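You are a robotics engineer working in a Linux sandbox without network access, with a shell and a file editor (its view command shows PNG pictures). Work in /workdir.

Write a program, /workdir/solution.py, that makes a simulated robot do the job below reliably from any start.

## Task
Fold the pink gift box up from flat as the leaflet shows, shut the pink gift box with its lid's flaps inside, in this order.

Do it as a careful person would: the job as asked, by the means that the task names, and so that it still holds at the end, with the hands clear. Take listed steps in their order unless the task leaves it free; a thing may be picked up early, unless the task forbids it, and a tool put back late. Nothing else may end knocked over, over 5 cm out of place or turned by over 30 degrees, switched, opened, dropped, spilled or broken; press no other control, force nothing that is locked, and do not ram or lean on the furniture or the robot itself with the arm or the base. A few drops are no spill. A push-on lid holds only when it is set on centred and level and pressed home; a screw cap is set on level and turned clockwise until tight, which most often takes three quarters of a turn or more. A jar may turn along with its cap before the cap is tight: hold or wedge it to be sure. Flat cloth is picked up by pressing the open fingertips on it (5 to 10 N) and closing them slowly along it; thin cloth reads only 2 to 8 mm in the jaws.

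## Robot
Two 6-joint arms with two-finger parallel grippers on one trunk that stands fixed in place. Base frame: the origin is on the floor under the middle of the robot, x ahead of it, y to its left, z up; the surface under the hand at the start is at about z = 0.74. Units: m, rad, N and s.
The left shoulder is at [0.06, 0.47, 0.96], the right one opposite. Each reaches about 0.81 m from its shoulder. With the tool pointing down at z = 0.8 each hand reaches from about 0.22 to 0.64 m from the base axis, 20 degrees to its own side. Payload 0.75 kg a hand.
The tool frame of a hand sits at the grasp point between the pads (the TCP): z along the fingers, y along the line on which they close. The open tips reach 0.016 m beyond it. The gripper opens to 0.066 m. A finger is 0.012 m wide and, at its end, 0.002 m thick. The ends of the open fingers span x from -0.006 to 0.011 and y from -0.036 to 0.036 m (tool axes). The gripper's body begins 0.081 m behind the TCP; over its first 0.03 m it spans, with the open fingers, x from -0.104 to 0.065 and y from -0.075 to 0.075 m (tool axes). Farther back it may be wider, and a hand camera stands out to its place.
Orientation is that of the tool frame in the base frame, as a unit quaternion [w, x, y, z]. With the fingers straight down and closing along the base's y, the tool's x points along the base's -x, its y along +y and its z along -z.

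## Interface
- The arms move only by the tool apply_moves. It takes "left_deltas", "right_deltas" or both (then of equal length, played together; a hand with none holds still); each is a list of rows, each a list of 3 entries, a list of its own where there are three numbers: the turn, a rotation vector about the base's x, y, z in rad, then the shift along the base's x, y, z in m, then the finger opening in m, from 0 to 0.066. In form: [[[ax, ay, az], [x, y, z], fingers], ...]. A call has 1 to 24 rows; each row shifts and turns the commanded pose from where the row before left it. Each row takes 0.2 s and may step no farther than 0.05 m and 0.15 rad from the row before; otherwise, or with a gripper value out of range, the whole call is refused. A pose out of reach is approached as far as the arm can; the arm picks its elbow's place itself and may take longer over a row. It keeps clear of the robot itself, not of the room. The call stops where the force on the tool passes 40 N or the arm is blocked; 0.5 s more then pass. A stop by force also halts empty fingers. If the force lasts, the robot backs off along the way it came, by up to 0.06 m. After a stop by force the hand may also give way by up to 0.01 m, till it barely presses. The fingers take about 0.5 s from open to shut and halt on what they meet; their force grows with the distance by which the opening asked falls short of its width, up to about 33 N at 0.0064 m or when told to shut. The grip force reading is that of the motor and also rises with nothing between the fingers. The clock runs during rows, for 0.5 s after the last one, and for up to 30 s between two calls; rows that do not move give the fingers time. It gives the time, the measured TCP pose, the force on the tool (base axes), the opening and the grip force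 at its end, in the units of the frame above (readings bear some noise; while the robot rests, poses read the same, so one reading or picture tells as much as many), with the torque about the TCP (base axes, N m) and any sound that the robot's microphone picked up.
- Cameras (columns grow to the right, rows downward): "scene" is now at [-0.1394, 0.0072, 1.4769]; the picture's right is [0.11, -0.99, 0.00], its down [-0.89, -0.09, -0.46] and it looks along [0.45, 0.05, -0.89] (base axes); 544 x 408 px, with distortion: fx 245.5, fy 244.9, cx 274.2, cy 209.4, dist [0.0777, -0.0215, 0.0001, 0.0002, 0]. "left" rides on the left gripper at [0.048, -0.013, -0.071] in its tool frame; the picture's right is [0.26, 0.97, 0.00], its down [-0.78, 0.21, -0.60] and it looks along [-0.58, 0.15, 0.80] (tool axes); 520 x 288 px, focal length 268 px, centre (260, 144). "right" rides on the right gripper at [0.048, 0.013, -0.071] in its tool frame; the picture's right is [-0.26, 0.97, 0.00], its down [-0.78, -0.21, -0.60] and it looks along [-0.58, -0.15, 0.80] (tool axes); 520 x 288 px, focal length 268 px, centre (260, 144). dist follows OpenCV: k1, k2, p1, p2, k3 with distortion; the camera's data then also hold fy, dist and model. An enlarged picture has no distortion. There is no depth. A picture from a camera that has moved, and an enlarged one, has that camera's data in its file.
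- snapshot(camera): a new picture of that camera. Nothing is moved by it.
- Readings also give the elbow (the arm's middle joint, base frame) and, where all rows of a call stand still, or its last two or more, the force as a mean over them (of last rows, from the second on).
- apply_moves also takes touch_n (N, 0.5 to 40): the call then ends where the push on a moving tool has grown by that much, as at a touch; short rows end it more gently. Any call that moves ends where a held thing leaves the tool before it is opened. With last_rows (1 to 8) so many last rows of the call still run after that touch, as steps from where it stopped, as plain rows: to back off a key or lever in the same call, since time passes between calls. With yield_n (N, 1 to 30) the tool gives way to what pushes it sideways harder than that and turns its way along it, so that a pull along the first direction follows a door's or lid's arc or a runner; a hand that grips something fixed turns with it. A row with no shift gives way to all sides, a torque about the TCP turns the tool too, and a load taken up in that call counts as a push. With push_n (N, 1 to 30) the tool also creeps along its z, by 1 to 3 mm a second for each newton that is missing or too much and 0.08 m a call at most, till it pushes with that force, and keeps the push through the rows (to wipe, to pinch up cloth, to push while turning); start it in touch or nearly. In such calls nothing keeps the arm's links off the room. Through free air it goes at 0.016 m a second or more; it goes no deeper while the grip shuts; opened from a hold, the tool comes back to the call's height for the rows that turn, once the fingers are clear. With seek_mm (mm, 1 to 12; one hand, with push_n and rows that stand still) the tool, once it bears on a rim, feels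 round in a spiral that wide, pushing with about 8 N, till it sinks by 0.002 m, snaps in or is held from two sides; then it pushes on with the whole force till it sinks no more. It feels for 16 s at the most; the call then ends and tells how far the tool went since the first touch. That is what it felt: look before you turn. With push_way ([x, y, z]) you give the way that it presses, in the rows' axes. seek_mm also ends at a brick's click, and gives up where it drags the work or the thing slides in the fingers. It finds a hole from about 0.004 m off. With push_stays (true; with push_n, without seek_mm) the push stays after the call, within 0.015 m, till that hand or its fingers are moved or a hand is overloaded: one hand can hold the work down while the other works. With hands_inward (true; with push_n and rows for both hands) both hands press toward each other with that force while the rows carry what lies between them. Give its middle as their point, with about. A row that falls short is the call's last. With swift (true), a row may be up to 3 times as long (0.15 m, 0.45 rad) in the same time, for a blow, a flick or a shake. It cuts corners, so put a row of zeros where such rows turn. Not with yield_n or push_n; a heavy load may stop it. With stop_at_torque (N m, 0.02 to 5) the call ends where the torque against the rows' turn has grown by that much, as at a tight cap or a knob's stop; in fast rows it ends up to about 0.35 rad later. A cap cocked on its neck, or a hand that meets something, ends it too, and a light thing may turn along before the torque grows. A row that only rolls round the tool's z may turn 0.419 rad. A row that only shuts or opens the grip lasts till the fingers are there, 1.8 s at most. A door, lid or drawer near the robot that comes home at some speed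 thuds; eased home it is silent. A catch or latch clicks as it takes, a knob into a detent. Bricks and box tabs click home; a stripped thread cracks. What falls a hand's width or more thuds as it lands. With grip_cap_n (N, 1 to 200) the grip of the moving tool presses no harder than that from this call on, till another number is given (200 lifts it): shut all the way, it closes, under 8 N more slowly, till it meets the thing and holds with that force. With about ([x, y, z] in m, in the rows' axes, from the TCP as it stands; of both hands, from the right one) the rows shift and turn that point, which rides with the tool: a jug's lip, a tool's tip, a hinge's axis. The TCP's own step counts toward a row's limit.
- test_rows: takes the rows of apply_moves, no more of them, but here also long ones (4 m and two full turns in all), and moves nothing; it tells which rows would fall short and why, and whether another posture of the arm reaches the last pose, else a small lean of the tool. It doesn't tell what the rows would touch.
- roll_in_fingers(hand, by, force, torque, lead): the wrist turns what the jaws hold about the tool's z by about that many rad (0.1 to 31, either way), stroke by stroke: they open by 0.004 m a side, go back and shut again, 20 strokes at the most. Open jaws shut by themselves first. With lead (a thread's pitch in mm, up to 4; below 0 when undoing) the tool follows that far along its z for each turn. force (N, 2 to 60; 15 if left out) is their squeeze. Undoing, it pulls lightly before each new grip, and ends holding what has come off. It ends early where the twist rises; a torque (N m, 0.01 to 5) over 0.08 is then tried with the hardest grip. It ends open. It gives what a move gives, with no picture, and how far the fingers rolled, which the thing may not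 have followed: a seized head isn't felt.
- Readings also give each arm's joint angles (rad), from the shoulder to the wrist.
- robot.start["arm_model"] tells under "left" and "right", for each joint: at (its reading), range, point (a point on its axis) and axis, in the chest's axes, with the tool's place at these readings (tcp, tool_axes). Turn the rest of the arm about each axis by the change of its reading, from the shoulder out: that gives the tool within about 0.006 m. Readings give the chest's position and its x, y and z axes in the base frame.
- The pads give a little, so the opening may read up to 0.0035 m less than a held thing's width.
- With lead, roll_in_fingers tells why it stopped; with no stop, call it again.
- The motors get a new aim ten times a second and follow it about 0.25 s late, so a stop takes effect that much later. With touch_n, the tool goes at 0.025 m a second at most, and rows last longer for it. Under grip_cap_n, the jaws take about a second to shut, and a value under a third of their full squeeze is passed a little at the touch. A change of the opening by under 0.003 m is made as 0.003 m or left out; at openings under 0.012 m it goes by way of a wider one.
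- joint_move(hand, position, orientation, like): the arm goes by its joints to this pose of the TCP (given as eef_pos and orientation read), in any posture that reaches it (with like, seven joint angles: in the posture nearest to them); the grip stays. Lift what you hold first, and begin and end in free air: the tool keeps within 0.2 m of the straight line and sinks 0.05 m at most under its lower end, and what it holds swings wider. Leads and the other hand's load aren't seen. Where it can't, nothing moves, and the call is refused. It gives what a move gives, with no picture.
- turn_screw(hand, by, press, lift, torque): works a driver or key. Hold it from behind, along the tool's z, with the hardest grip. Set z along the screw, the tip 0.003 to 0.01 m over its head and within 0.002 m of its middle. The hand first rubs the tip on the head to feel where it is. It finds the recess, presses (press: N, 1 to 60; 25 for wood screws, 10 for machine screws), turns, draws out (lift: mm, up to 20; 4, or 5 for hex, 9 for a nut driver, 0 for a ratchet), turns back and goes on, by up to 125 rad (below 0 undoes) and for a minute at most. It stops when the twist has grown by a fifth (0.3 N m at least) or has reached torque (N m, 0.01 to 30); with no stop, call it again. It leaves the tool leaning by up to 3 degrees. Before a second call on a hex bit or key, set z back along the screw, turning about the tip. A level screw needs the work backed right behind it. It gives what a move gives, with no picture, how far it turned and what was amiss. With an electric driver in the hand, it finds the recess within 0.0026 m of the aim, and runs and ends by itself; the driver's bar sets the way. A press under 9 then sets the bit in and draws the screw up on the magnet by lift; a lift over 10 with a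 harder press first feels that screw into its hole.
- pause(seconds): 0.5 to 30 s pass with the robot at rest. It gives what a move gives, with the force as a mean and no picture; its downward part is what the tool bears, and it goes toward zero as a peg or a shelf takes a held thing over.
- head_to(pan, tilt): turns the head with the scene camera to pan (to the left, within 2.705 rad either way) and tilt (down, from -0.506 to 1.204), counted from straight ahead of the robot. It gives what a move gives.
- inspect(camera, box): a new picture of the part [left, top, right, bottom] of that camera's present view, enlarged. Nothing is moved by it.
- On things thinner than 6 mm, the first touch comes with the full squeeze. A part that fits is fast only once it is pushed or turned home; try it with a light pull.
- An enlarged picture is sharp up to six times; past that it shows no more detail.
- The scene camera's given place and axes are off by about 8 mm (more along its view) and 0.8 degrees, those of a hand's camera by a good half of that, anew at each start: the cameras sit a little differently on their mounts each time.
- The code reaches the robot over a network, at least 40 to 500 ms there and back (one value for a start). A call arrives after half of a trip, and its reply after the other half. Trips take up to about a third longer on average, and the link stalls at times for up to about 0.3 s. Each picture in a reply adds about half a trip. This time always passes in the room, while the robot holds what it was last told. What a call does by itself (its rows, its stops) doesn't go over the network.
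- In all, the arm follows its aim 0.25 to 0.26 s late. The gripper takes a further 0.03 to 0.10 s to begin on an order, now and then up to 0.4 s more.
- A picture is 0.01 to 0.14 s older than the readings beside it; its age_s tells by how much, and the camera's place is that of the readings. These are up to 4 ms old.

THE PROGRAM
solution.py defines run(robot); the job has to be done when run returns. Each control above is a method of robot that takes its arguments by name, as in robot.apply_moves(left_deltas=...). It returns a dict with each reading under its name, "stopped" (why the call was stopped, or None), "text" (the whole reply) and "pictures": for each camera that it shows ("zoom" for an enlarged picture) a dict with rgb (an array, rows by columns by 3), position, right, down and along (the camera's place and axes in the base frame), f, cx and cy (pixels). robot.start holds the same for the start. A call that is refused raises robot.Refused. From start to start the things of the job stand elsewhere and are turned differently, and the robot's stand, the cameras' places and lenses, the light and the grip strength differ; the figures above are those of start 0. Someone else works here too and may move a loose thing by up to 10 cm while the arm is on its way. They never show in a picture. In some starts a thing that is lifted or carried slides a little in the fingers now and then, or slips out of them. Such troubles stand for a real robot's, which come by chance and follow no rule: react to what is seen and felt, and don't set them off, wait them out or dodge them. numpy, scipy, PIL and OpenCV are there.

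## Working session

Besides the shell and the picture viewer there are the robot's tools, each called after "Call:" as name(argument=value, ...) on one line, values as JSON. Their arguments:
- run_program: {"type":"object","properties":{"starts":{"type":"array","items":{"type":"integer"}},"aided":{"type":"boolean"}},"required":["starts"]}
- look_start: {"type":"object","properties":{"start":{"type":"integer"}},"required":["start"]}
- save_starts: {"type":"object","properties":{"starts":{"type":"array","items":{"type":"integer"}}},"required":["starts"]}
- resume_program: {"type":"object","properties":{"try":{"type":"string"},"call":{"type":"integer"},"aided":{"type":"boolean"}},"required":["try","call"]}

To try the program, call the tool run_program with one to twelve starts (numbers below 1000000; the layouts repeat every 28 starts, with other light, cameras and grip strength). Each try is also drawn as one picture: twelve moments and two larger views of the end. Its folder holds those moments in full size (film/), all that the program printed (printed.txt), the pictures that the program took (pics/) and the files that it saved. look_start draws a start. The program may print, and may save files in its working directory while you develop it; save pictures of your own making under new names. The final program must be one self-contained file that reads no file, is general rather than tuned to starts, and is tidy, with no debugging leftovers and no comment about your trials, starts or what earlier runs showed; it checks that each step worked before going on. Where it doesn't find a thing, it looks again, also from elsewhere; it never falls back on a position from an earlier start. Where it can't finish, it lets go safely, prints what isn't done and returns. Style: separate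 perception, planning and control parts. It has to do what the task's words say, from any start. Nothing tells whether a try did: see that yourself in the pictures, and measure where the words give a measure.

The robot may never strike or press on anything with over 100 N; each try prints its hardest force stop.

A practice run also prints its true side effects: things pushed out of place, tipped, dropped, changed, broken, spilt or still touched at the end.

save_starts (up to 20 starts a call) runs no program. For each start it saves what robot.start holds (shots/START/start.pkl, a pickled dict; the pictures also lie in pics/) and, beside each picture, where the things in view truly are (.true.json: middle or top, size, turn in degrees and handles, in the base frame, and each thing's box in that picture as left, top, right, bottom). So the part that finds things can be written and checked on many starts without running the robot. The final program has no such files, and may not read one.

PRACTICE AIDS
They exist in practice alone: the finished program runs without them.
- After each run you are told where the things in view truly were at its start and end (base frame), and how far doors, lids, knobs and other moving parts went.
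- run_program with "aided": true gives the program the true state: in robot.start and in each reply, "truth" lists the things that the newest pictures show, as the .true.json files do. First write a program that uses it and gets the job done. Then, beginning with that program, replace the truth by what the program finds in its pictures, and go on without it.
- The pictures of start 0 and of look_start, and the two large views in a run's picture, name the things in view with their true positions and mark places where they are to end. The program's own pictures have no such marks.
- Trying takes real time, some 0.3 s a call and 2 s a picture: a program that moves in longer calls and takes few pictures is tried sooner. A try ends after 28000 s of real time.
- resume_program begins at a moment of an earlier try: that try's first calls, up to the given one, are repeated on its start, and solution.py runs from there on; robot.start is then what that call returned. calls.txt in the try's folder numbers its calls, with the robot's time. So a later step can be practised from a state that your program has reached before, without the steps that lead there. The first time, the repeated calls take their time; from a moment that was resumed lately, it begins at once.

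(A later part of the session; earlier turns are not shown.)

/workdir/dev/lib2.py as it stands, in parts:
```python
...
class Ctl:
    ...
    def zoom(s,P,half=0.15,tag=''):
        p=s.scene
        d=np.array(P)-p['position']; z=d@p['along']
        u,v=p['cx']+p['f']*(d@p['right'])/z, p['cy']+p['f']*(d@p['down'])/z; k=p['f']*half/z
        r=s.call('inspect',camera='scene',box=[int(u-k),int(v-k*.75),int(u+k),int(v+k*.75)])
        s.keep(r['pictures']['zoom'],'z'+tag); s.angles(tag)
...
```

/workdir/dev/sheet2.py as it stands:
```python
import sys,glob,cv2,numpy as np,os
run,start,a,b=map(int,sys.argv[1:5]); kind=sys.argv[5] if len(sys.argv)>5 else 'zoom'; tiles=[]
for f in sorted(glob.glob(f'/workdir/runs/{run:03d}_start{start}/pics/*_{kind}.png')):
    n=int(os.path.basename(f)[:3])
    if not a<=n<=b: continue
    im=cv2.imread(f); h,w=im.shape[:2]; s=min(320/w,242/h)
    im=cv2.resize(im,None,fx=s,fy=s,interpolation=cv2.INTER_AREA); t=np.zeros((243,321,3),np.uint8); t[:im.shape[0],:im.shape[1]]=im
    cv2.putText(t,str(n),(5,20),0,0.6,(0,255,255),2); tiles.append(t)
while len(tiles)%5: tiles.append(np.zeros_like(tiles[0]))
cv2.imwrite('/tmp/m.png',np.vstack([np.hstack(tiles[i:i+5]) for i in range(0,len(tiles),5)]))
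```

```bash
cd /workdir && cat src/d_control.py
```

```text
# ======================================================================== control

PLAY = np.array([0.17, 0.86, 0.40, 0, 0, 0])  # by which friction holds each joint back
USUAL_SAG = np.array([0, 0.8, 0.6, 0, 0, 0])
STIFFNESS = np.array([1050, 5240, 4010, 1050, 1750, 350])  # N mm per degree
EMPTY = 0.7  # jaws that read less hold nothing


class Arm:
    """Turns true joint angles into the robot's rows, making up for the joints' offsets, sag and friction."""

    def __init__(self, hand, reply):
        self.hand, self.offsets, self.sag, self.opening = hand, np.zeros(6), np.zeros(6), OPEN
        self.push, self.firm, self.holding = ZERO, False, False
        self.read(reply)
        self.start_from_rest()
        self.give_up_aim()

    def read(self, reply):
        w, *xyz = reply[self.hand + '_orientation']
        tool = Frame(np.array(reply[self.hand + '_eef_pos']) * 1000, Rotation.from_quat([*xyz, w]).as_matrix())
        self.readings = list(reply[self.hand + '_joint angles'])
        joints = np.degrees(self.readings)[[0, 1, 3, 4, 5, 6]]
        self.motors = joints_for(self.hand, tool, joints * np.where([1, 0, 0, 1, 0, 1], -SIDE[self.hand], 1))
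        self.width = reply[self.hand + '_gripper_width'] * 1000

    def start_from_rest(self):
        """The robot now takes about the measured pose for the commanded one, so the arm has ceased to push."""
        self.command, self.way, self.pushing, self.anchored = self.motors, np.zeros(6), None, False

    def fall_short(self):
        """The robot has not taken up the last rows: go on from where the arm stands."""
        self.command, self.anchored = self.motors - self.sag + PLAY * self.way, False

    def give_up_aim(self):
        self.goal = self.motors + self.offsets

    def set_offsets(self, offsets):
        self.goal, self.offsets = self.goal + offsets - self.offsets, offsets

    def pose_at(self, joints):
        tool = tool_frame(self.hand, joints)
        return Pose(tool(TIP), tool.axes, self.opening)

    @property
    def aim(self):
        return self.pose_at(self.goal)

    @property
    def pose(self):
        return self.pose_at(self.motors + self.offsets)

    def learn_sag(self):
        """Near a straight wrist the two rolls can't be told apart, so the forearm's is given little of it."""
        self.sag = self.motors - self.command + PLAY * self.way
        excess = self.sag[3] - np.clip(self.sag[3], -0.6, 0.6)
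        self.sag += excess * np.array([0, 0, 0, -1, 0, cos(self.motors[4])])

    def rows_to(self, goal):
        """Over how many rows a step has to be spread, so that neither the joints nor the push change abruptly."""
        before = ZERO if self.pushing is None else self.pushing
        return max(np.abs(goal - self.goal).max() / 11, length(self.push - before) / 4.5)

    def row(self, goal, opening):
        """The turn, shift and opening that lead on to these joint angles, pushing with self.push."""
        frames = arm_frames(self.hand, goal)
        torques = [np.cross(frames[-1](TIP) - frame.origin, self.push) @ frame.axes @ axis
                   for frame, (axis, _) in zip(frames, JOINTS)]
        wanted = goal - self.offsets - self.sag + torques / STIFFNESS
        gap = wanted - self.command + (self.sag if self.pushing is None else PLAY * self.way)
        self.way = np.where(np.abs(gap) > 0.07, np.sign(gap), self.way) * (not self.firm)
        before, self.command = tool_frame(self.hand, self.command), wanted + PLAY * self.way
        after = tool_frame(self.hand, self.command)
        self.goal, self.opening, self.pushing = goal, float(np.clip(opening, 0, OPEN)), self.push
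        return to_vector(after.axes @ before.axes.T), after.origin - before.origin, self.opening


def rows_between(start, end, step, swing):
    return max(1, int(np.ceil(max(length(end.tip - start.tip) / step,
                                  length(to_vector(end.axes @ start.axes.T)) / swing) - 1e-6)))


def part_way(start, end, share):
    return Pose(start.tip + (end.tip - start.tip) * share,
                from_vector(to_vector(end.axes @ start.axes.T) * share) @ start.axes, end.opening)


def reach_for(hand, pose, near=None):
    """The joint angles for a pose, or for one a little nearer where the arm can't stretch so far."""
    inward = (SHOULDER[hand] - pose.tip) * [1, 1, 0]
    for short in range(13):
        joints = joints_for(hand, pose.shifted(inward / length(inward) * short).tool, near)
        if np.all(joints > LOWEST) and np.all(joints < HIGHEST):
            return joints
    raise Mishap('a pose is out of reach')


class Motion:
    """Moves the arms through poses given in the robot's base frame."""

    def __init__(self, robot):
        self.robot, self.clicks = robot, 0
        self.arms = {hand: Arm(hand, robot.start) for hand in HANDS}

    def follow(self, paths, step=35, swing=6.3, lag=0, **options):
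        """Straight lines through each arm's poses, in step with each other; the jaws follow so many rows late."""
        count = max(map(len, paths.values()))
        paths = {arm: [arm.aim, *path] + [path[-1]] * (count - len(path)) for arm, path in paths.items()}
        tracks = {arm: [(arm.goal, arm.opening)] for arm in paths}
        for k in range(count):
            rows = max(rows_between(path[k], path[k + 1], step, swing) for path in paths.values())
            for arm, path in paths.items():
                for row in range(1, rows + 1):
                    pose = part_way(path[k], path[k + 1], row / rows)
                    tracks[arm].append((reach_for(arm.hand, pose, tracks[arm][-1][0]), pose.opening))
        self.play({arm: [(track[min(k, len(track) - 1)][0], track[max(k - lag, 0)][1])
                         for k in range(1, len(track) + lag)] for arm, track in tracks.items()}, **options)

    def swing(self, goals):
        """By the joints to a pose for each arm, with the fingertips never lower than on the straight way."""
        for arm in goals:
            if not arm.anchored:
                self.anchor(arm)
        ends = {arm: reach_for(arm.hand, pose) for arm, pose in goals.items()}
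        rows = max(max(int(np.abs(ends[arm] - arm.goal).max() / 7), rows_between(arm.aim, pose, 35, 6.3))
                   for arm, pose in goals.items())
        tracks = {arm: [] for arm in goals}
        for arm, goal in goals.items():
            for share in np.linspace(0, 1, rows + 1)[1:]:
                joints = arm.goal + (ends[arm] - arm.goal) * share
                pose = arm.pose_at(joints)
                dip = max(part_way(arm.aim, goal, share).tip[2] - pose.tip[2], 0)
                tracks[arm].append((joints_for(arm.hand, pose.raised(dip).tool, joints), goal.opening))
        self.play(tracks, dwell=1, free=True)

    def anchor(self, arm):
        """Rows only change the commanded pose; a short move by the joints makes it known again."""
        tool = Frame(UP * 8) @ tool_frame(arm.hand, arm.motors)
        *xyz, w = Rotation.from_matrix(tool.axes).as_quat().tolist()
        with suppress(self.robot.Refused):
            reply = self.robot.joint_move(hand=arm.hand, position=(tool.origin / 1000).tolist(),
                                          orientation=[w, *xyz], like=arm.readings)
            arm.command, arm.anchored = joints_for(arm.hand, tool, arm.motors), True
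            arm.sag, arm.way = USUAL_SAG, np.zeros(6)
            self.take_in(reply)

    def play(self, tracks, dwell=0, free=False):
        """Send tracks of joint angles and openings, then dwell for some rows. free: they end in free air."""
        count, stops = max(map(len, tracks.values())), 0
        pending = [{arm: track[min(k, count - 1)] for arm, track in tracks.items()} for k in range(count + dwell)]
        while pending:
            resting = {arm: (arm.goal, arm.opening) for arm in self.arms.values()
                       if not np.array_equal(arm.push, arm.pushing)}
            done, stopped = self.send([{**resting, **step} for step in pending[:18]])
            pending, stops = pending[done:], stops + bool(stopped)
            if stopped:
                for arm in tracks:
                    arm.give_up_aim()
            if any(arm.holding and arm.width < EMPTY for arm in self.arms.values()):
                raise Mishap('the card slipped out of the fingers')
            if stopped and ('left the tool' not in stopped or stops > 6):
                raise Mishap('a move was ' + stopped.split(' (the readings')[0])
        if free:
            for arm in tracks:
                arm.learn_sag()

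    def send(self, steps):
        """Send steps as rows; gives how many of them were done, and why the robot stopped, if it did."""
        rows, owners = {arm.hand + '_deltas': [] for arm in steps[0]}, []
        for k, step in enumerate(steps):
            least = max(arm.rows_to(goal) for arm, (goal, _) in step.items())
            moves = {arm.hand + '_deltas': arm.row(*target) for arm, target in step.items()}
            parts = 1 + int(max(max(length(spin) / 8.4, length(shift) / 49, least)
                                for spin, shift, _ in moves.values()))
            owners += [k] * parts
            for name, (spin, shift, opening) in moves.items():
                row = [np.radians(spin / parts).tolist(), (shift / parts / 1000).tolist(), opening / 1000]
                rows[name] += [row] * parts
        for first in range(0, len(owners), 24):
            try:
                reply = self.robot.apply_moves(**{name: part[first:first + 24] for name, part in rows.items()})
            except self.robot.Refused as refusal:
                for arm in steps[0]:
                    arm.fall_short()
                return 0, f'refused ({refusal})'
            self.take_in(reply)
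            if reply['stopped']:
                row = re.search(r'stopped in row (\d+)', reply['text'])
                return owners[min(first + (int(row.group(1)) if row else 1), len(owners)) - 1], reply['stopped']
        return len(steps), None

    def take_in(self, reply):
        """A stop halts both arms, whichever of them brought it about."""
        self.clicks += reply['text'].count('click')
        for arm in self.arms.values():
            arm.read(reply)
            if reply['stopped']:
                arm.start_from_rest()
            elif re.search(arm.hand + ' hand.*short by 0.0*[1-9]', reply['text']):
                arm.fall_short()
```

```bash
cd /workdir && ls runs/107_start126/pics | grep png | awk -F_ '{print $2}' | sort | uniq -c; ls runs/107_start126/pics | grep zoom.png | tr '\n' ' ' | head -c 2500; echo; python3 dev/sheet2.py 107 126 230 400
```

```text
     28 left.png
     29 right.png
      2 scene.png
    114 zoom.png
008_zoom.png 009_zoom.png 058_zoom.png 061_zoom.png 066_zoom.png 071_zoom.png 073_zoom.png 076_zoom.png 079_zoom.png 084_zoom.png 097_zoom.png 114_zoom.png 120_zoom.png 126_zoom.png 130_zoom.png 132_zoom.png 138_zoom.png 155_zoom.png 160_zoom.png 165_zoom.png 178_zoom.png 182_zoom.png 189_zoom.png 203_zoom.png 209_zoom.png 214_zoom.png 218_zoom.png 221_zoom.png 226_zoom.png 238_zoom.png 242_zoom.png 249_zoom.png 263_zoom.png 269_zoom.png 274_zoom.png 278_zoom.png 280_zoom.png 286_zoom.png 298_zoom.png 303_zoom.png 308_zoom.png 318_zoom.png 324_zoom.png 336_zoom.png 351_zoom.png 352_zoom.png 353_zoom.png 354_zoom.png 360_zoom.png 365_zoom.png 367_zoom.png 369_zoom.png 373_zoom.png 375_zoom.png 381_zoom.png 391_zoom.png 406_zoom.png 410_zoom.png 415_zoom.png 419_zoom.png 423_zoom.png 428_zoom.png 440_zoom.png 445_zoom.png 450_zoom.png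 452_zoom.png 456_zoom.png 458_zoom.png 463_zoom.png 479_zoom.png 483_zoom.png 494_zoom.png 499_zoom.png 504_zoom.png 508_zoom.png 510_zoom.png 515_zoom.png 531_zoom.png 535_zoom.png 540_zoom.png 544_zoom.png 546_zoom.png 557_zoom.png 561_zoom.png 571_zoom.png 576_zoom.png 582_zoom.png 586_zoom.png 588_zoom.png 593_zoom.png 609_zoom.png 614_zoom.png 620_zoom.png 622_zoom.png 624_zoom.png 628_zoom.png 632_zoom.png 645_zoom.png 649_zoom.png 654_zoom.png 659_zoom.png 662_zoom.png 668_zoom.png 678_zoom.png 681_zoom.png 686_zoom.png 688_zoom.png 690_zoom.png 692_zoom.png 694_zoom.png 696_zoom.png 699_zoom.png 701_zoom.png 714_zoom.png 
```

View /tmp/m.png

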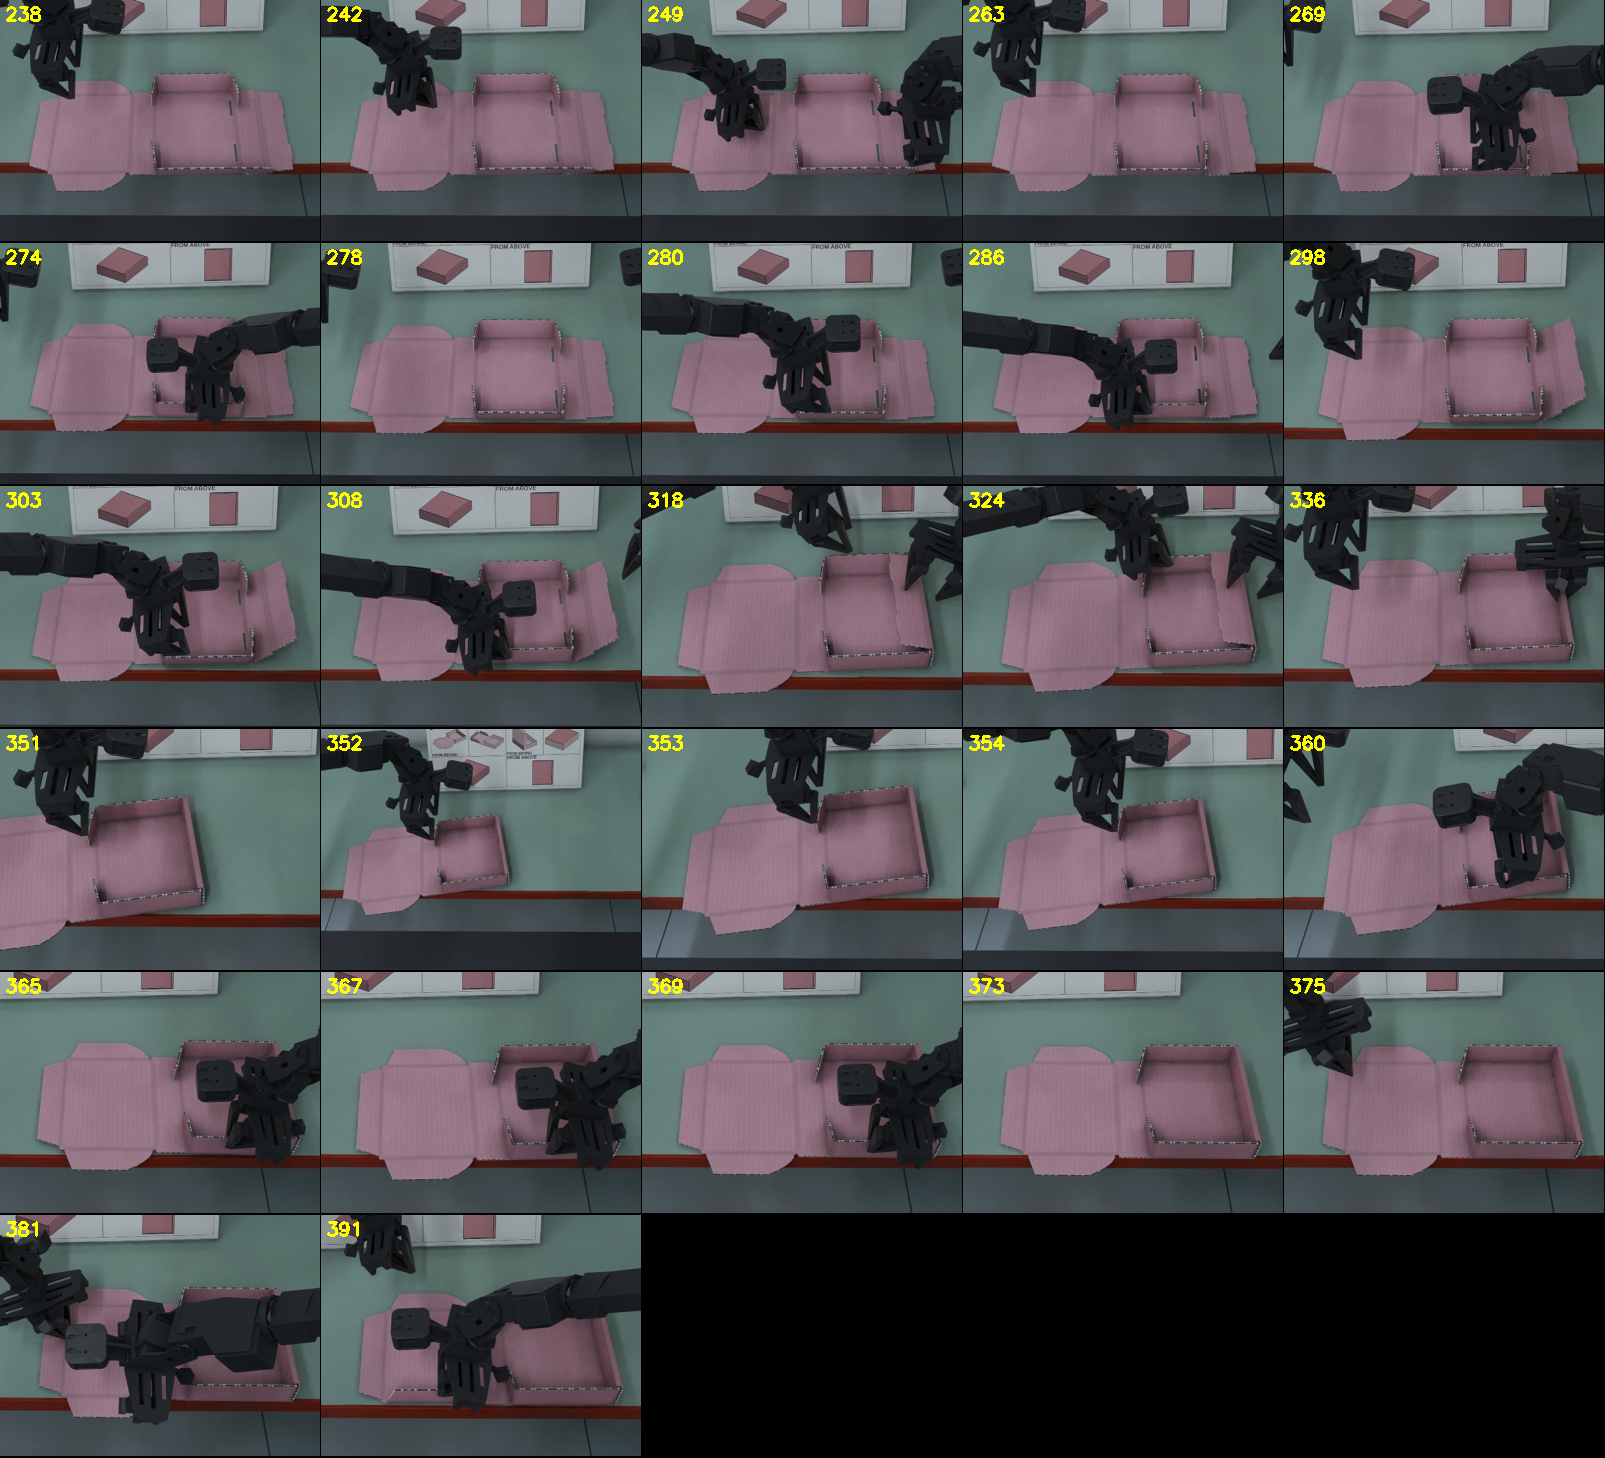

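```bash
cd /workdir && python3 - <<'E'
import re,glob,os,json
for s in (126,131,124,125,128,130):
    L=[l.split() for l in open(f'runs/107_start{s}/calls.txt')]
    print(s,len(L))
    pics=sorted(int(os.path.basename(f)[:3]) for f in glob.glob(f'runs/107_start{s}/pics/*zoom.png'))
    out=[]
    for i in range(270,345):
        n,t,_,name=L[i][:4]
        out.append(f"{n}:{name[:3]}{float(t)-float(L[i-1][1]):.1f}")
    print(' '.join(out))
E
cat runs/107_start126/pics/336_zoom.json | head -30
```

```text
126 661
271:app1.1 272:app2.5 273:app1.9 274:app1.6 275:app1.5 276:app1.0 277:app0.9 278:app2.3 279:ins0.1 280:app1.6 281:app1.7 282:app1.7 283:app1.2 284:ins0.2 285:app2.4 286:app1.6 287:app2.1 288:app1.2 289:app2.1 290:app3.4 291:app1.6 292:app1.5 293:app1.5 294:app1.4 295:app2.3 296:ins0.2 297:app3.1 298:app2.0 299:app1.1 300:app1.0 301:app1.9 302:app1.6 303:app2.1 304:app1.3 305:app1.5 306:app1.2 307:joi0.9 308:joi0.9 309:app4.3 310:ins0.2 311:ins0.4 312:ins1.3 313:ins2.3 314:sna1.4 315:sna0.2 316:app29.2 317:app3.5 318:ins0.1 319:app1.6 320:app1.7 321:app1.8 322:app4.1 323:ins0.1 324:app1.8 325:ins0.2 326:app1.7 327:ins0.2 328:app1.5 329:app1.1 330:app2.0 331:ins0.2 332:app4.3 333:ins0.1 334:app1.5 335:app1.1 336:app1.3 337:app3.0 338:ins0.2 339:app1.5 340:app0.9 341:app1.9 342:app1.1 343:app2.3 344:app2.5 345:app1.4
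131 590
271:ins0.1 272:app1.5 273:app1.0 274:app3.1 275:app1.8 276:app1.6 277:app1.4 278:app1.1 279:app0.8 280:app2.0 281:ins0.1 282:app1.5 283:app1.6 284:app1.6 285:app1.3 286:ins0.1 287:app2.3 288:app1.6 289:app2.1 290:app1.2 291:app2.0 292:app2.8 293:app1.7 294:app1.9 295:app1.4 296:app1.4 297:app2.3 298:ins0.1 299:app3.1 300:app1.6 301:app1.0 302:app1.1 303:app1.8 304:app1.6 305:app2.0 306:app1.1 307:app1.3 308:app1.2 309:app1.2 310:app1.2 311:joi0.9 312:joi0.8 313:app4.5 314:ins0.1 315:sna0.4 316:sna0.2 317:app32.0 318:ins0.1 319:app1.5 320:app1.6 321:app1.8 322:app2.3 323:ins0.1 324:app1.4 325:app1.0 326:app2.3 327:ins0.0 328:app4.6 329:app3.0 330:ins0.1 331:app1.5 332:app1.1 333:app1.2 334:app3.2 335:ins0.1 336:app1.5 337:app1.4 338:app1.6 339:app4.2 340:app2.1 341:app2.8 342:app1.4 343:app1.1 344:app1.6 345:app4.2
124 556
271:app1.0 272:app3.1 273:app1.8 274:app1.6 275:app1.4 276:app1.0 277:app0.9 278:app2.2 279:ins0.1 280:app1.5 281:app1.6 282:app1.7 283:app1.2 284:ins0.1 285:app2.2 286:app1.7 287:app1.7 288:app2.1 289:app1.2 290:app2.0 291:app3.4 292:app1.7 293:app1.4 294:app1.4 295:app1.4 296:joi0.9 297:app2.2 298:ins0.1 299:app3.1 300:app1.8 301:app1.0 302:app1.2 303:app1.0 304:app1.0 305:app1.8 306:app1.7 307:app1.8 308:app1.8 309:app1.4 310:app1.0 311:joi0.9 312:app4.1 313:ins0.1 314:sna0.3 315:sna0.2 316:app31.7 317:app3.0 318:ins0.1 319:app1.5 320:app1.6 321:app1.8 322:app2.9 323:ins0.1 324:app1.5 325:app1.0 326:app2.0 327:ins0.1 328:app4.3 329:ins0.1 330:app1.5 331:app1.1 332:app1.3 333:app3.0 334:ins0.1 335:app1.4 336:app1.0 337:app1.8 338:app1.1 339:app2.2 340:app2.5 341:app1.4 342:app1.8 343:app3.9 344:ins0.1 345:app1.5
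125 574
271:app2.1 272:app3.6 273:app2.5 274:app2.3 275:app1.0 276:app1.1 277:app4.1 278:ins0.2 279:sna0.4 280:sna0.3 281:app19.0 282:ins0.1 283:app1.5 284:app1.7 285:app1.7 286:app4.3 287:ins0.1 288:app1.6 289:app1.1 290:app2.5 291:app1.8 292:app1.7 293:app2.3 294:app1.1 295:app0.8 296:app2.1 297:ins0.1 298:app1.6 299:app1.7 300:app1.7 301:app1.3 302:ins0.1 303:app2.4 304:app1.7 305:app2.6 306:app1.2 307:app2.1 308:app3.4 309:app1.7 310:app1.9 311:app1.9 312:app1.5 313:app2.3 314:ins0.1 315:app3.4 316:app1.9 317:app1.0 318:app1.1 319:app1.1 320:app1.0 321:app1.9 322:app1.6 323:app1.9 324:app1.9 325:app1.5 326:app1.0 327:app4.3 328:ins0.2 329:sna0.4 330:sna0.3 331:app31.7 332:app2.9 333:ins0.1 334:app1.5 335:app1.7 336:app1.8 337:app2.9 338:ins0.2 339:app1.7 340:ins0.1 341:app1.5 342:app1.0 343:app2.1 344:ins0.2 345:app4.1
128 601
271:app1.5 272:app1.2 273:app2.5 274:app1.9 275:app1.6 276:app1.5 277:app1.1 278:app0.9 279:app2.3 280:ins0.1 281:app1.6 282:app1.8 283:app1.6 284:app1.3 285:ins0.1 286:app2.4 287:app1.7 288:app2.0 289:app1.3 290:app2.0 291:app2.9 292:app1.7 293:app1.5 294:app1.4 295:app1.6 296:app2.2 297:ins0.2 298:app3.2 299:app1.6 300:app1.1 301:app1.1 302:app1.4 303:app2.1 304:app1.7 305:app1.5 306:app1.1 307:app4.3 308:ins0.1 309:sna0.5 310:sna0.2 311:app32.2 312:ins0.1 313:app1.5 314:app1.7 315:app2.1 316:app2.3 317:ins0.1 318:app1.5 319:app1.1 320:app2.3 321:ins0.1 322:app4.6 323:app3.2 324:ins0.2 325:app1.6 326:app1.0 327:app1.3 328:app3.3 329:ins0.1 330:app1.5 331:app1.6 332:app1.7 333:app4.3 334:app2.1 335:app2.9 336:app1.4 337:app1.2 338:app1.8 339:app4.3 340:app3.1 341:ins0.1 342:sna0.4 343:sna0.2 344:app5.7 345:ins0.2
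130 560
271:app1.6 272:app4.2 273:ins0.0 274:app1.5 275:app1.0 276:app2.4 277:app1.9 278:app1.6 279:app1.4 280:app1.0 281:app0.8 282:app1.9 283:ins0.1 284:app1.5 285:app1.6 286:app1.6 287:app1.1 288:ins0.1 289:app2.3 290:app1.6 291:app2.5 292:app1.1 293:app2.0 294:app2.8 295:app2.8 296:app2.8 297:app1.6 298:app1.4 299:app2.4 300:app1.4 301:app2.2 302:ins0.1 303:app3.0 304:app1.6 305:app1.0 306:app1.0 307:app1.0 308:app1.0 309:app1.3 310:app1.8 311:app1.6 312:app1.4 313:app1.0 314:app4.3 315:ins0.0 316:sna0.4 317:sna0.1 318:app31.6 319:app2.8 320:ins0.1 321:app1.5 322:app1.8 323:app1.7 324:app2.8 325:ins0.1 326:app1.7 327:ins0.1 328:app1.3 329:app1.1 330:app1.9 331:ins0.1 332:app4.1 333:ins0.1 334:app1.5 335:app1.1 336:app1.3 337:app3.0 338:ins0.1 339:app1.4 340:app0.7 341:app1.8 342:app1.0 343:app2.2 344:app2.4 345:app1.4
{"position": [-0.1254, -0.0, 1.4914], "right": [-0.0011, -1.0, 0.0001], "down": [-0.7867, 0.0008, -0.6174], "along": [0.6174, -0.0007, -0.7867], "f": 996.0, "cx": 344.6, "cy": 172.5, "age_s": 0.049}
```

```bash
cd /workdir && cat dev/wrap.py; cat dev/tr.py; ls dev; ls runs | tail -40
```

```text
# ---------------- dev wrapper
import pickle, base64, time, traceback, zlib
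np.set_printoptions(precision=1,suppress=True,linewidth=200)
AB=lambda n:''.join(w[0] for w in n.split()).upper() if ' ' in n else n
class Stop(BaseException): pass
class Spy:
    def __init__(s,robot,n): s.robot,s.n,s.log,s.start,s.Refused,s.t,s.job=robot,n,[],robot.start,robot.Refused,0,None; s.truth={}; s.fresh={}; s.out=open('out.txt','w'); s.task=''
    def say(s,*a): print(s.n,*a,file=s.out,flush=True)
    def __getattr__(s,name):
        def call(**k):
            r=getattr(s.robot,name)(**k); s.n+=1; s.t=r.get('t',s.t); e=dict(n=s.n,name=name,task=s.task,r={a:b for a,b in r.items() if a not in('pictures','text')})
            if name in('snapshot','inspect'):
                s.fresh={x['name'][13:].strip():x for x in r.get('truth') or [] if x['name'].startswith('pink gift box')}; s.truth.update(s.fresh)
                p=dict(next(iter(r['pictures'].values()))); p['rgb']=cv2.imencode('.jpg',p['rgb'][...,::-1],[cv2.IMWRITE_JPEG_QUALITY,96,cv2.IMWRITE_JPEG_SAMPLING_FACTOR,cv2.IMWRITE_JPEG_SAMPLING_FACTOR_444])[1]; e['pic']=p; e['cam']=k['camera']; e['true']=s.state()
                if s.job: e['belief']=(s.job.place.origin,s.job.place.axes,dict(s.job.folds),list(s.job.doubtful))
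            else:
                e['r'].pop('truth',None)
                for l in r['text'].split('\n'):
                    if any(w in l for w in ('reach','sound','heard','click','stopp','short','block','thud')) and 'left the tool' not in l: s.say('!!',l.replace('out of reach, approached as far as the arm can','').replace('(the readings are from after the stop); the commanded pose is now the measured one','')[:130])
            s.log.append(e); return r
        return call
    def state(s):
        t=s.truth
        if '' not in t or 'left side' not in t or 'right side' not in t: return None
        piv=lambda n:np.array(t[n]['pivot'][:2])*1000; sw=piv('left side')[0]>piv('right side')[0]; f={}
        for n,x in t.items():
            if 'now' in x: f[n.replace('left','far' if sw else 'near').replace('right','near' if sw else 'far').replace('lid ','')]=x['now']
        d=(piv('right side')-piv('left side'))*(-1 if sw else 1)
        return (*(np.array(t['']['centre'][:2])*1000),heading(d),t[''].get('tilt',0)),f
def plain(o):
    if isinstance(o,Frame): return ('F',o.origin.tolist(),o.axes.tolist())
    if isinstance(o,np.ndarray): return ('A',o.tolist())
    if isinstance(o,dict): return {k:plain(v) for k,v in o.items()}
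    return o.item() if isinstance(o,np.generic) else o
def fancy(o):
    if isinstance(o,tuple) and o and o[0]=='F': return Frame(o[1],o[2])
    if isinstance(o,tuple) and o and o[0]=='A': return np.array(o[1])
    if isinstance(o,dict): return {k:fancy(v) for k,v in o.items()}
    return o
class DevJob(Job):
    depth=0
    def dump(s):
        w=s.eyes.whole
        return plain(dict(job={k:v for k,v in s.__dict__.items() if k not in('eyes','motion','arms','spy','watch')},arms={h:dict(a.__dict__) for h,a in s.motion.arms.items()},clicks=s.motion.clicks,head=s.eyes.head,mounts=s.eyes.mounts,whole=w and dict(size=w.rgb.shape,focal=w.focal,centre=w.centre,camera=w.camera),bias=getattr(s.spy,'bias',None) if 'bias' in s.spy.__dict__ else None))
    def load(s,d):
        d=fancy(d); s.motion.clicks=d.get('clicks',2*d['job'].pop('locked',0)); s.__dict__.update(d['job']); s.eyes.head,s.eyes.mounts=d['head'],d['mounts']; w=d['whole']; s.eyes.whole=Picture(np.zeros(w['size'],np.uint8),w['focal'],w['centre'],w['camera']); s.spy.bias=d['bias']
        for h,a in s.motion.arms.items(): a.__dict__.update(d['arms'][h]); s.arms[SIDE[h]*s.place.handedness]=a
    def next_step(s):
        step=super().next_step(); spy=s.spy
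        if spy.log: spy.log[-1]['check']=s.dump()
        pickle.dump(spy.log,open('log.pkl','wb'))
        spy.count=spy.__dict__.get('count',0)+1
        if step and UNTIL and (spy.count>int(UNTIL) if UNTIL.isdigit() else UNTIL in step[0]): raise Stop
        spy.task=step[0] if step else 'end'; spy.say('==',spy.task,'t=%.0f'%spy.t); return step
    def compare(s,tag,folds=True):
        st=s.spy.state()
        if st is None: return s.spy.say(tag,'%.0f %.0f %.1f'%(*s.place.origin[:2],s.place.yaw),{AB(k):round(v) for k,v in s.folds.items() if abs(v)>4} if folds else '')
        (x,y,yaw,tilt),f=st; true=Frame.level((x,y,740),yaw); mine=Frame.level((*s.place.origin[:2],740),s.place.yaw)
        if s.spy.__dict__.get('bias') is None: s.spy.bias=true@mine.inverse()
        e=true.inverse()@s.spy.bias@mine; bad=max(abs(e.origin[0]),abs(e.origin[1]),abs(e.yaw)*2.5)>2.5; last=s.spy.__dict__.setdefault('last',dict(FLAT))
        if folds or bad: s.spy.say(tag,'%.0f %.0f %.1f'%(x,y,yaw),'tilt %s'%tilt if tilt else '','ERR %.0f %.0f %.1f'%(*e.origin[:2],e.yaw) if bad else '',*[f'{AB(n)}={v:.0f}'+(f'(saw {s.folds[n]:.0f})' if abs(v-s.folds[n])>4 else '') for n,v in f.items() if folds and (abs(v-last[n])>2.5 or abs(v-s.folds[n])>4)])
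        if folds: last.update(f)
    def read_creases(s,hands):
        s.depth=1
        try: super().read_creases(hands)
        finally: s.depth=0; s.compare(' seen')
    def track(s):
        v=super().track()
        if not s.depth: s.compare(' track',False)
        return v
    def calibrate(s):
        super().calibrate(); s.spy.say('cal',*[a.offsets for a in s.motion.arms.values()],'edge %.0f'%s.edge,'%.0f %.0f'%tuple(s.place.origin[:2]))
    def retreat(s):
        import sys; s.spy.say('MISHAP',str(sys.exc_info()[1])[:90],'/'.join(f'{f.name}:{f.lineno}' for f in traceback.extract_tb(sys.exc_info()[2])[1:4])); s.peek(); super().retreat()
    def retreat0(s): Job.retreat(s)
    def peek(s,*a):
        s.eyes.box(s.place,s.folds); st=s.spy.state(); last=s.spy.__dict__.get('last',FLAT)
        if st and 'roll' in s.spy.task and st[1].get('inner wall',0)>80:
            p,q,r=np.cumsum([st[1][n] for n in('front wall','wall top','inner wall')]); a+=('off %.1f z %.2f tilt %s'%(-(43*cos(p)+6.8*cos(q)+43.9*cos(r)),1.5+43*sin(p)+6.8*sin(q)+43.9*sin(r),st[0][3]),); last=st[1]
        s.spy.say('  .',*a,*(['%.0f %.0f %.0f'%st[0][:3]]+[f'{AB(n)}={v:.0f}' for n,v in st[1].items() if abs(v-last[n])>2.5] if st else []),*[f"{'L' if h>0 else 'F'}{s.pose(h).tip.round()}e{(s.pose(h).tip-s.aim(h).tip).round()}w{s.arms[h].width:.0f}".replace('.','').replace('  ',' ') for h in s.arms if s.aim(h).tip[2]<125])
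    def together(s,paths,**k):
        super().together(paths,**k)
        if any(w in s.spy.task for w in WATCH) and not k.get('free'):
            import sys; f=sys._getframe(1)
            while f.f_code.co_name in('go','together'): f=f.f_back
            if f.f_code.co_name not in('come','steer','hold_down','let_go','retreat'): s.peek(f.f_code.co_name[:6])
def run(robot):
    STATE=min(STATES,key=lambda x:min(length(np.array(x[3])-p['position']) for p in robot.start['pictures'].values())) if STATES else None
    spy=Spy(robot,STATE[0] if STATE else 0)
    if STATE: spy.start=STATE[2]
    job=DevJob(spy); job.spy=spy; spy.job=job
    if STATE: job.load(STATE[1])
    try: spy.say("UNDONE", job.work())
    except Stop: pass
    except Exception: spy.say(traceback.format_exc())
    finally: spy.say('end t=%.0f'%spy.t); pickle.dump(spy.log,open('log.pkl','wb'))
"""tr RUN START FROM TO : true place at each picture"""
exec(open('/workdir/dev/w.py').read())
r,st,a,b=map(int,sys.argv[1:5]); last={}
for e in log(r,st):
    if a<=e['n']<=b:
        if e.get('true'):
            (x,y,yaw,t),f=e['true']; print(e['n'],e['cam'][0],'%.0f %.0f %.1f'%(x,y,yaw),t or '',*['%s=%.0f'%(AB(n),v) for n,v in f.items() if last and abs(v-last.get(n,0))>3],end=' | '); last=f
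        elif len(sys.argv)>5 and 'left_eef_pos' in e['r']: print('\n',e['n'],*['%s%s w%.0f F%s'%(h[0],(np.array(e['r'][h+'_eef_pos'])*1000-[0,0,740]).round(),e['r'][h+'_gripper_width']*1000,np.round(e['r'][h+'_wrist_force'])) for h in HANDS if h[0] in sys.argv[5]],end=' ')
a_geometry_old.py
akin.py
b
b_vision_old.py
bak
build.py
cal.pkl
dry.py
e1.py
e10.py
e11.py
e12.py
e13.py
e14.py
e15.py
e16.py
e17.py
e18.py
e19.py
e2.py
e20.py
e21.py
e22.py
e23.py
e24.py
e25.py
e26.py
e27.py
e28.py
e29.py
e3.py
e30.py
e4.py
e5.py
e6.py
e7.py
e8.py
e9.py
ed.py
ends.py
film.py
final_candidate1.py
final_candidate2.py
final_candidate3.py
geo0.py
kin.py
lib0.py
lib1.py
lib2.py
lift.py
mc.py
mid.py
mk
mock.py
o
p1.py
p2.py
p3.py
plot.py
prim.py
prim_ok.py
q1.py
q2.py
q3.py
rect.py
replay.py
roll.py
sheet.py
sheet2.py
shove.py
t1.py
t2.py
t3.py
t4.py
t5.py
t6.py
t7.py
t8.py
t9.py
tr.py
v1.py
v2.py
v3.py
v4.py
v5.py
v6.py
v7.py
v8.py
v9.py
vt.py
w.py
w1.py
w2.py
w3.py
wrap.py
x1.py
x_back.py
x_dip.py
x_sync.py
096_start84
096_start95
097_start101
098_start112
098_start113
098_start114
098_start115
098_start116
098_start117
098_start118
098_start119
098_start120
098_start121
098_start122
098_start123
099_start112
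099_start113
099_start114
099_start115
099_start116
099_start121
100_start112
101_start112
102_start112
103_start112
104_start115
105_start62
106_start28
107_start124
107_start125
107_start126
107_start127
107_start128
107_start129
107_start130
107_start131
107_start132
107_start133
107_start134
107_start135
```

```bash
cd /workdir && cat > solution.py <<'E'
def run(robot):
    s = robot.start
    print(s.get('stopped'))
    for k in ('eef_pos', 'orientation', 'wrist_force', 'moment', 'gripper_width', 'joint angles'):
        print(k, s.get('left_' + k), s.get('right_' + k))
    print(s['text'][:600])
    r = robot.inspect(camera='scene', box=[215, 150, 365, 262])
    for x in r.get('truth') or []:
        if x['name'] in ('pink gift box',) or 'wall' in x['name']:
            print(x['name'], x['centre'], x.get('now'), x.get('tilt'))
    robot.snapshot(camera='left')
    robot.snapshot(camera='right')
E
sed -n 294,310p runs/107_start126/calls.txt
```

```text
294 542.2 s apply_moves
295 544.5 s apply_moves
296 544.7 s inspect
297 547.8 s apply_moves
298 549.8 s apply_moves
299 550.9 s apply_moves
300 551.9 s apply_moves
301 553.8 s apply_moves
302 555.4 s apply_moves
303 557.5 s apply_moves
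304 558.8 s apply_moves
305 560.3 s apply_moves
306 561.5 s apply_moves
307 562.4 s joint_move
308 563.3 s joint_move
309 567.6 s apply_moves
310 567.8 s inspect
```

Call:
resume_program(try="107_start126", call=303, aided=true)

```text
start 126: the program ran to its end; ended at 558 s after 3 calls; force stops 0; side effects: gift box front is still touched; gift box roll is still touched; gift box inner is still touched; picture: runs/108_start126/film.png
truly, at the start (base frame, m): pink gift box middle [0.463, -0.054, 0.741], turned 3.0 degrees; pink gift box left front ear middle [0.355, -0.16, 0.741], turned to -0.0 degrees (shut 90.0, open 0.0); pink gift box inner wall middle [0.471, -0.201, 0.741], turned to 0.0 degrees (shut 90.0, open 0.0); pink gift box wall top middle [0.469, -0.177, 0.741], turned to -0.0 degrees (shut 90.0, open 0.0); pink gift box front wall middle [0.468, -0.152, 0.741], turned to -0.0 degrees (shut 90.0, open 0.0); pink gift box left lid wing middle [0.349, 0.134, 0.741], turned to 0.0 degrees (shut 90.0, open 0.0); pink gift box left side middle [0.35, -0.06, 0.741], turned to 0.0 degrees (shut 90.0, open 0.0); pink gift box left back ear middle [0.344, 0.037, 0.741], turned to 0.0 degrees (shut 90.0, open 0.0); pink gift box lid middle [0.452, 0.137, 0.741], turned to 0.0 degrees (shut 90.0, open 0.0); pink gift box right front ear middle [0.581, -0.148, 0.741], turned to -0.0 degrees (shut 90.0, open 0.0); pink gift box back wall middle [0.457, 0.044, 0.741], turned to -0.0 degrees (shut 90.0, open 0.0); pink gift box lid flap middle [0.447, 0.225, 0.741], turned to 0.0 degrees (shut 90.0, open 0.0); pink gift box right side middle [0.576, -0.048, 0.741], turned to 0.0 degrees (shut 90.0, open 0.0); pink gift box right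 lid wing middle [0.555, 0.146, 0.741], turned to 0.0 degrees (shut 90.0, open 0.0); pink gift box right back ear middle [0.57, 0.05, 0.741], turned to 0.0 degrees (shut 90.0, open 0.0)
truly, at the end (base frame, m): pink gift box middle [0.417, -0.027, 0.753], turned 2.0 degrees; pink gift box inner wall middle [0.421, -0.098, 0.775], turned to 97.9 degrees (shut 90.0, open 0.0); pink gift box front wall middle [0.421, -0.104, 0.774], turned to 89.7 degrees (shut 90.0, open 0.0); pink gift box wall top middle [0.424, -0.101, 0.796], turned to 82.7 degrees (shut 90.0, open 0.0); pink gift box left side middle [0.328, -0.03, 0.785], turned to 88.7 degrees (shut 90.0, open 0.0); pink gift box right side middle [0.51, -0.025, 0.763], turned to 91.0 degrees (shut 90.0, open 0.0); pink gift box left back ear middle [0.35, 0.047, 0.783], turned to 82.6 degrees (shut 90.0, open 0.0); pink gift box right back ear middle [0.484, 0.054, 0.765], turned to 74.0 degrees (shut 90.0, open 0.0); pink gift box back wall middle [0.414, 0.071, 0.753], turned to 1.9 degrees (shut 90.0, open 0.0); pink gift box lid middle [0.412, 0.164, 0.756], turned to 0.1 degrees (shut 90.0, open 0.0); pink gift box right lid wing middle [0.515, 0.169, 0.744], turned to 1.1 degrees (shut 90.0, open 0.0); leaflet middle [0.741, 0.016, 0.873], turned -88.0 degrees; pink gift box lid flap middle [0.41, 0.252, 0.76], turned to 0.4 degrees (shut 90.0, open 0.0)
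truly, parts that move: pink gift box left front ear turns from 90 (shut) to 0 (open) degrees: -0 at the start, -0.2 to 154 on the way, 89.7 at the end; pink gift box inner wall turns from 90 (shut) to 0 (open) degrees: 0 at the start, 0 to 112.4 on the way, 97.9 at the end; pink gift box wall top turns from 90 (shut) to 0 (open) degrees: -0 at the start, -0.2 to 98 on the way, 82.7 at the end; pink gift box front wall turns from 90 (shut) to 0 (open) degrees: -0 at the start, -2.2 to 91.4 on the way, 89.7 at the end; pink gift box left lid wing turns from 90 (shut) to 0 (open) degrees: 0 at the start, -1.4 to 0.4 on the way, 0.2 at the end; pink gift box left side turns from 90 (shut) to 0 (open) degrees: 0 at the start, 0 to 133.9 on the way, 88.7 at the end; pink gift box left back ear turns from 90 (shut) to 0 (open) degrees: 0 at the start, 0 to 150.7 on the way, 82.6 at the end; pink gift box lid turns from 90 (shut) to 0 (open) degrees: 0 at the start, -0.2 to 11.8 on the way, 0.1 at the end
None
eef_pos [0.3198, -0.1131, 0.8246] [0.4357, -0.093, 0.7779]
orientation [0.309, 0.786, 0.478, 0.242] [0.019, -0.045, 0.999, 0.019]
wrist_force [3.8, 9.5, -4.1] [-5.1, 1.3, 0.9]
moment [-0.14, -0.09, -0.38] [0.07, 0.01, -0.09]
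gripper_width 0.0 0.009
joint angles [1.34, 0.93, 0.0, 1.086, -0.925, 0.85, -0.168] [0.785, 0.815, 0.0, 1.262, 0.003, 1.012, 0.693]
t: 557.5
left_eef_pos: [0.3198, -0.1131, 0.8246]
left_orientation: [0.309, 0.786, 0.478, 0.242]
left_wrist_force: [3.8, 9.5, -4.1]
left_moment: [-0.14, -0.09, -0.38]
left_gripper_width: 0.0
left_finger_force: 26.7
left_joint angles: [1.34, 0.93, 0.0, 1.086, -0.925, 0.85, -0.168]
left_elbow: [0.1232, 0.2008, 1.0921]
right_eef_pos: [0.4357, -0.093, 0.7779]
right_orientation: [0.019, -0.045, 0.999, 0.019]
right_wrist_force: [-5.1, 1.3, 0.9]
right_moment: [0.07, 0.01, -0.09]
right_gripper_width: 0.009
right_finger_force: 9.5
right_joint angles: [0.785, 0.815, 0.0, 1.262, 0.003, 1.012, 0.693]
right
pink gift box [0.417, -0.028, 0.752] None 7
pink gift box inner wall [0.421, -0.098, 0.775] 97.9 None
pink gift box front wall [0.421, -0.104, 0.774] 89.7 None
pink gift box wall top [0.424, -0.101, 0.796] 82.7 None
pink gift box back wall [0.414, 0.071, 0.753] 1.8 None
```

```bash
cd /workdir && ls runs/108_start126/pics runs/108_start126/film | head -30; python3 - <<'E'
import cv2,glob,numpy as np
fs=sorted(glob.glob('/workdir/runs/108_start126/pics/*.png'))[-3:]
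ims=[cv2.imread(f) for f in fs]; print(fs,[i.shape for i in ims])
ims=[cv2.resize(i,None,fx=800/i.shape[1],fy=800/i.shape[1]) for i in ims]
a=np.vstack(ims[1:]); b=np.zeros((a.shape[0],800,3),np.uint8); b[:ims[0].shape[0]]=ims[0][:a.shape[0]]
cv2.imwrite('/tmp/m.png',cv2.convertScaleAbs(np.hstack([b,a]),alpha=1.5))
E
```

```text
runs/108_start126/film:
00_0s.png
01_28s.png
02_58s.png
03_84s.png
04_117s.png
05_150s.png
06_193s.png
07_246s.png
08_308s.png
09_364s.png
10_453s.png
11_558s.png

runs/108_start126/pics:
346_zoom.json
346_zoom.png
347_left.json
347_left.png
348_right.json
348_right.png
['/workdir/runs/108_start126/pics/346_zoom.png', '/workdir/runs/108_start126/pics/347_left.png', '/workdir/runs/108_start126/pics/348_right.png'] [(410, 544, 3), (288, 520, 3), (288, 520, 3)]
```

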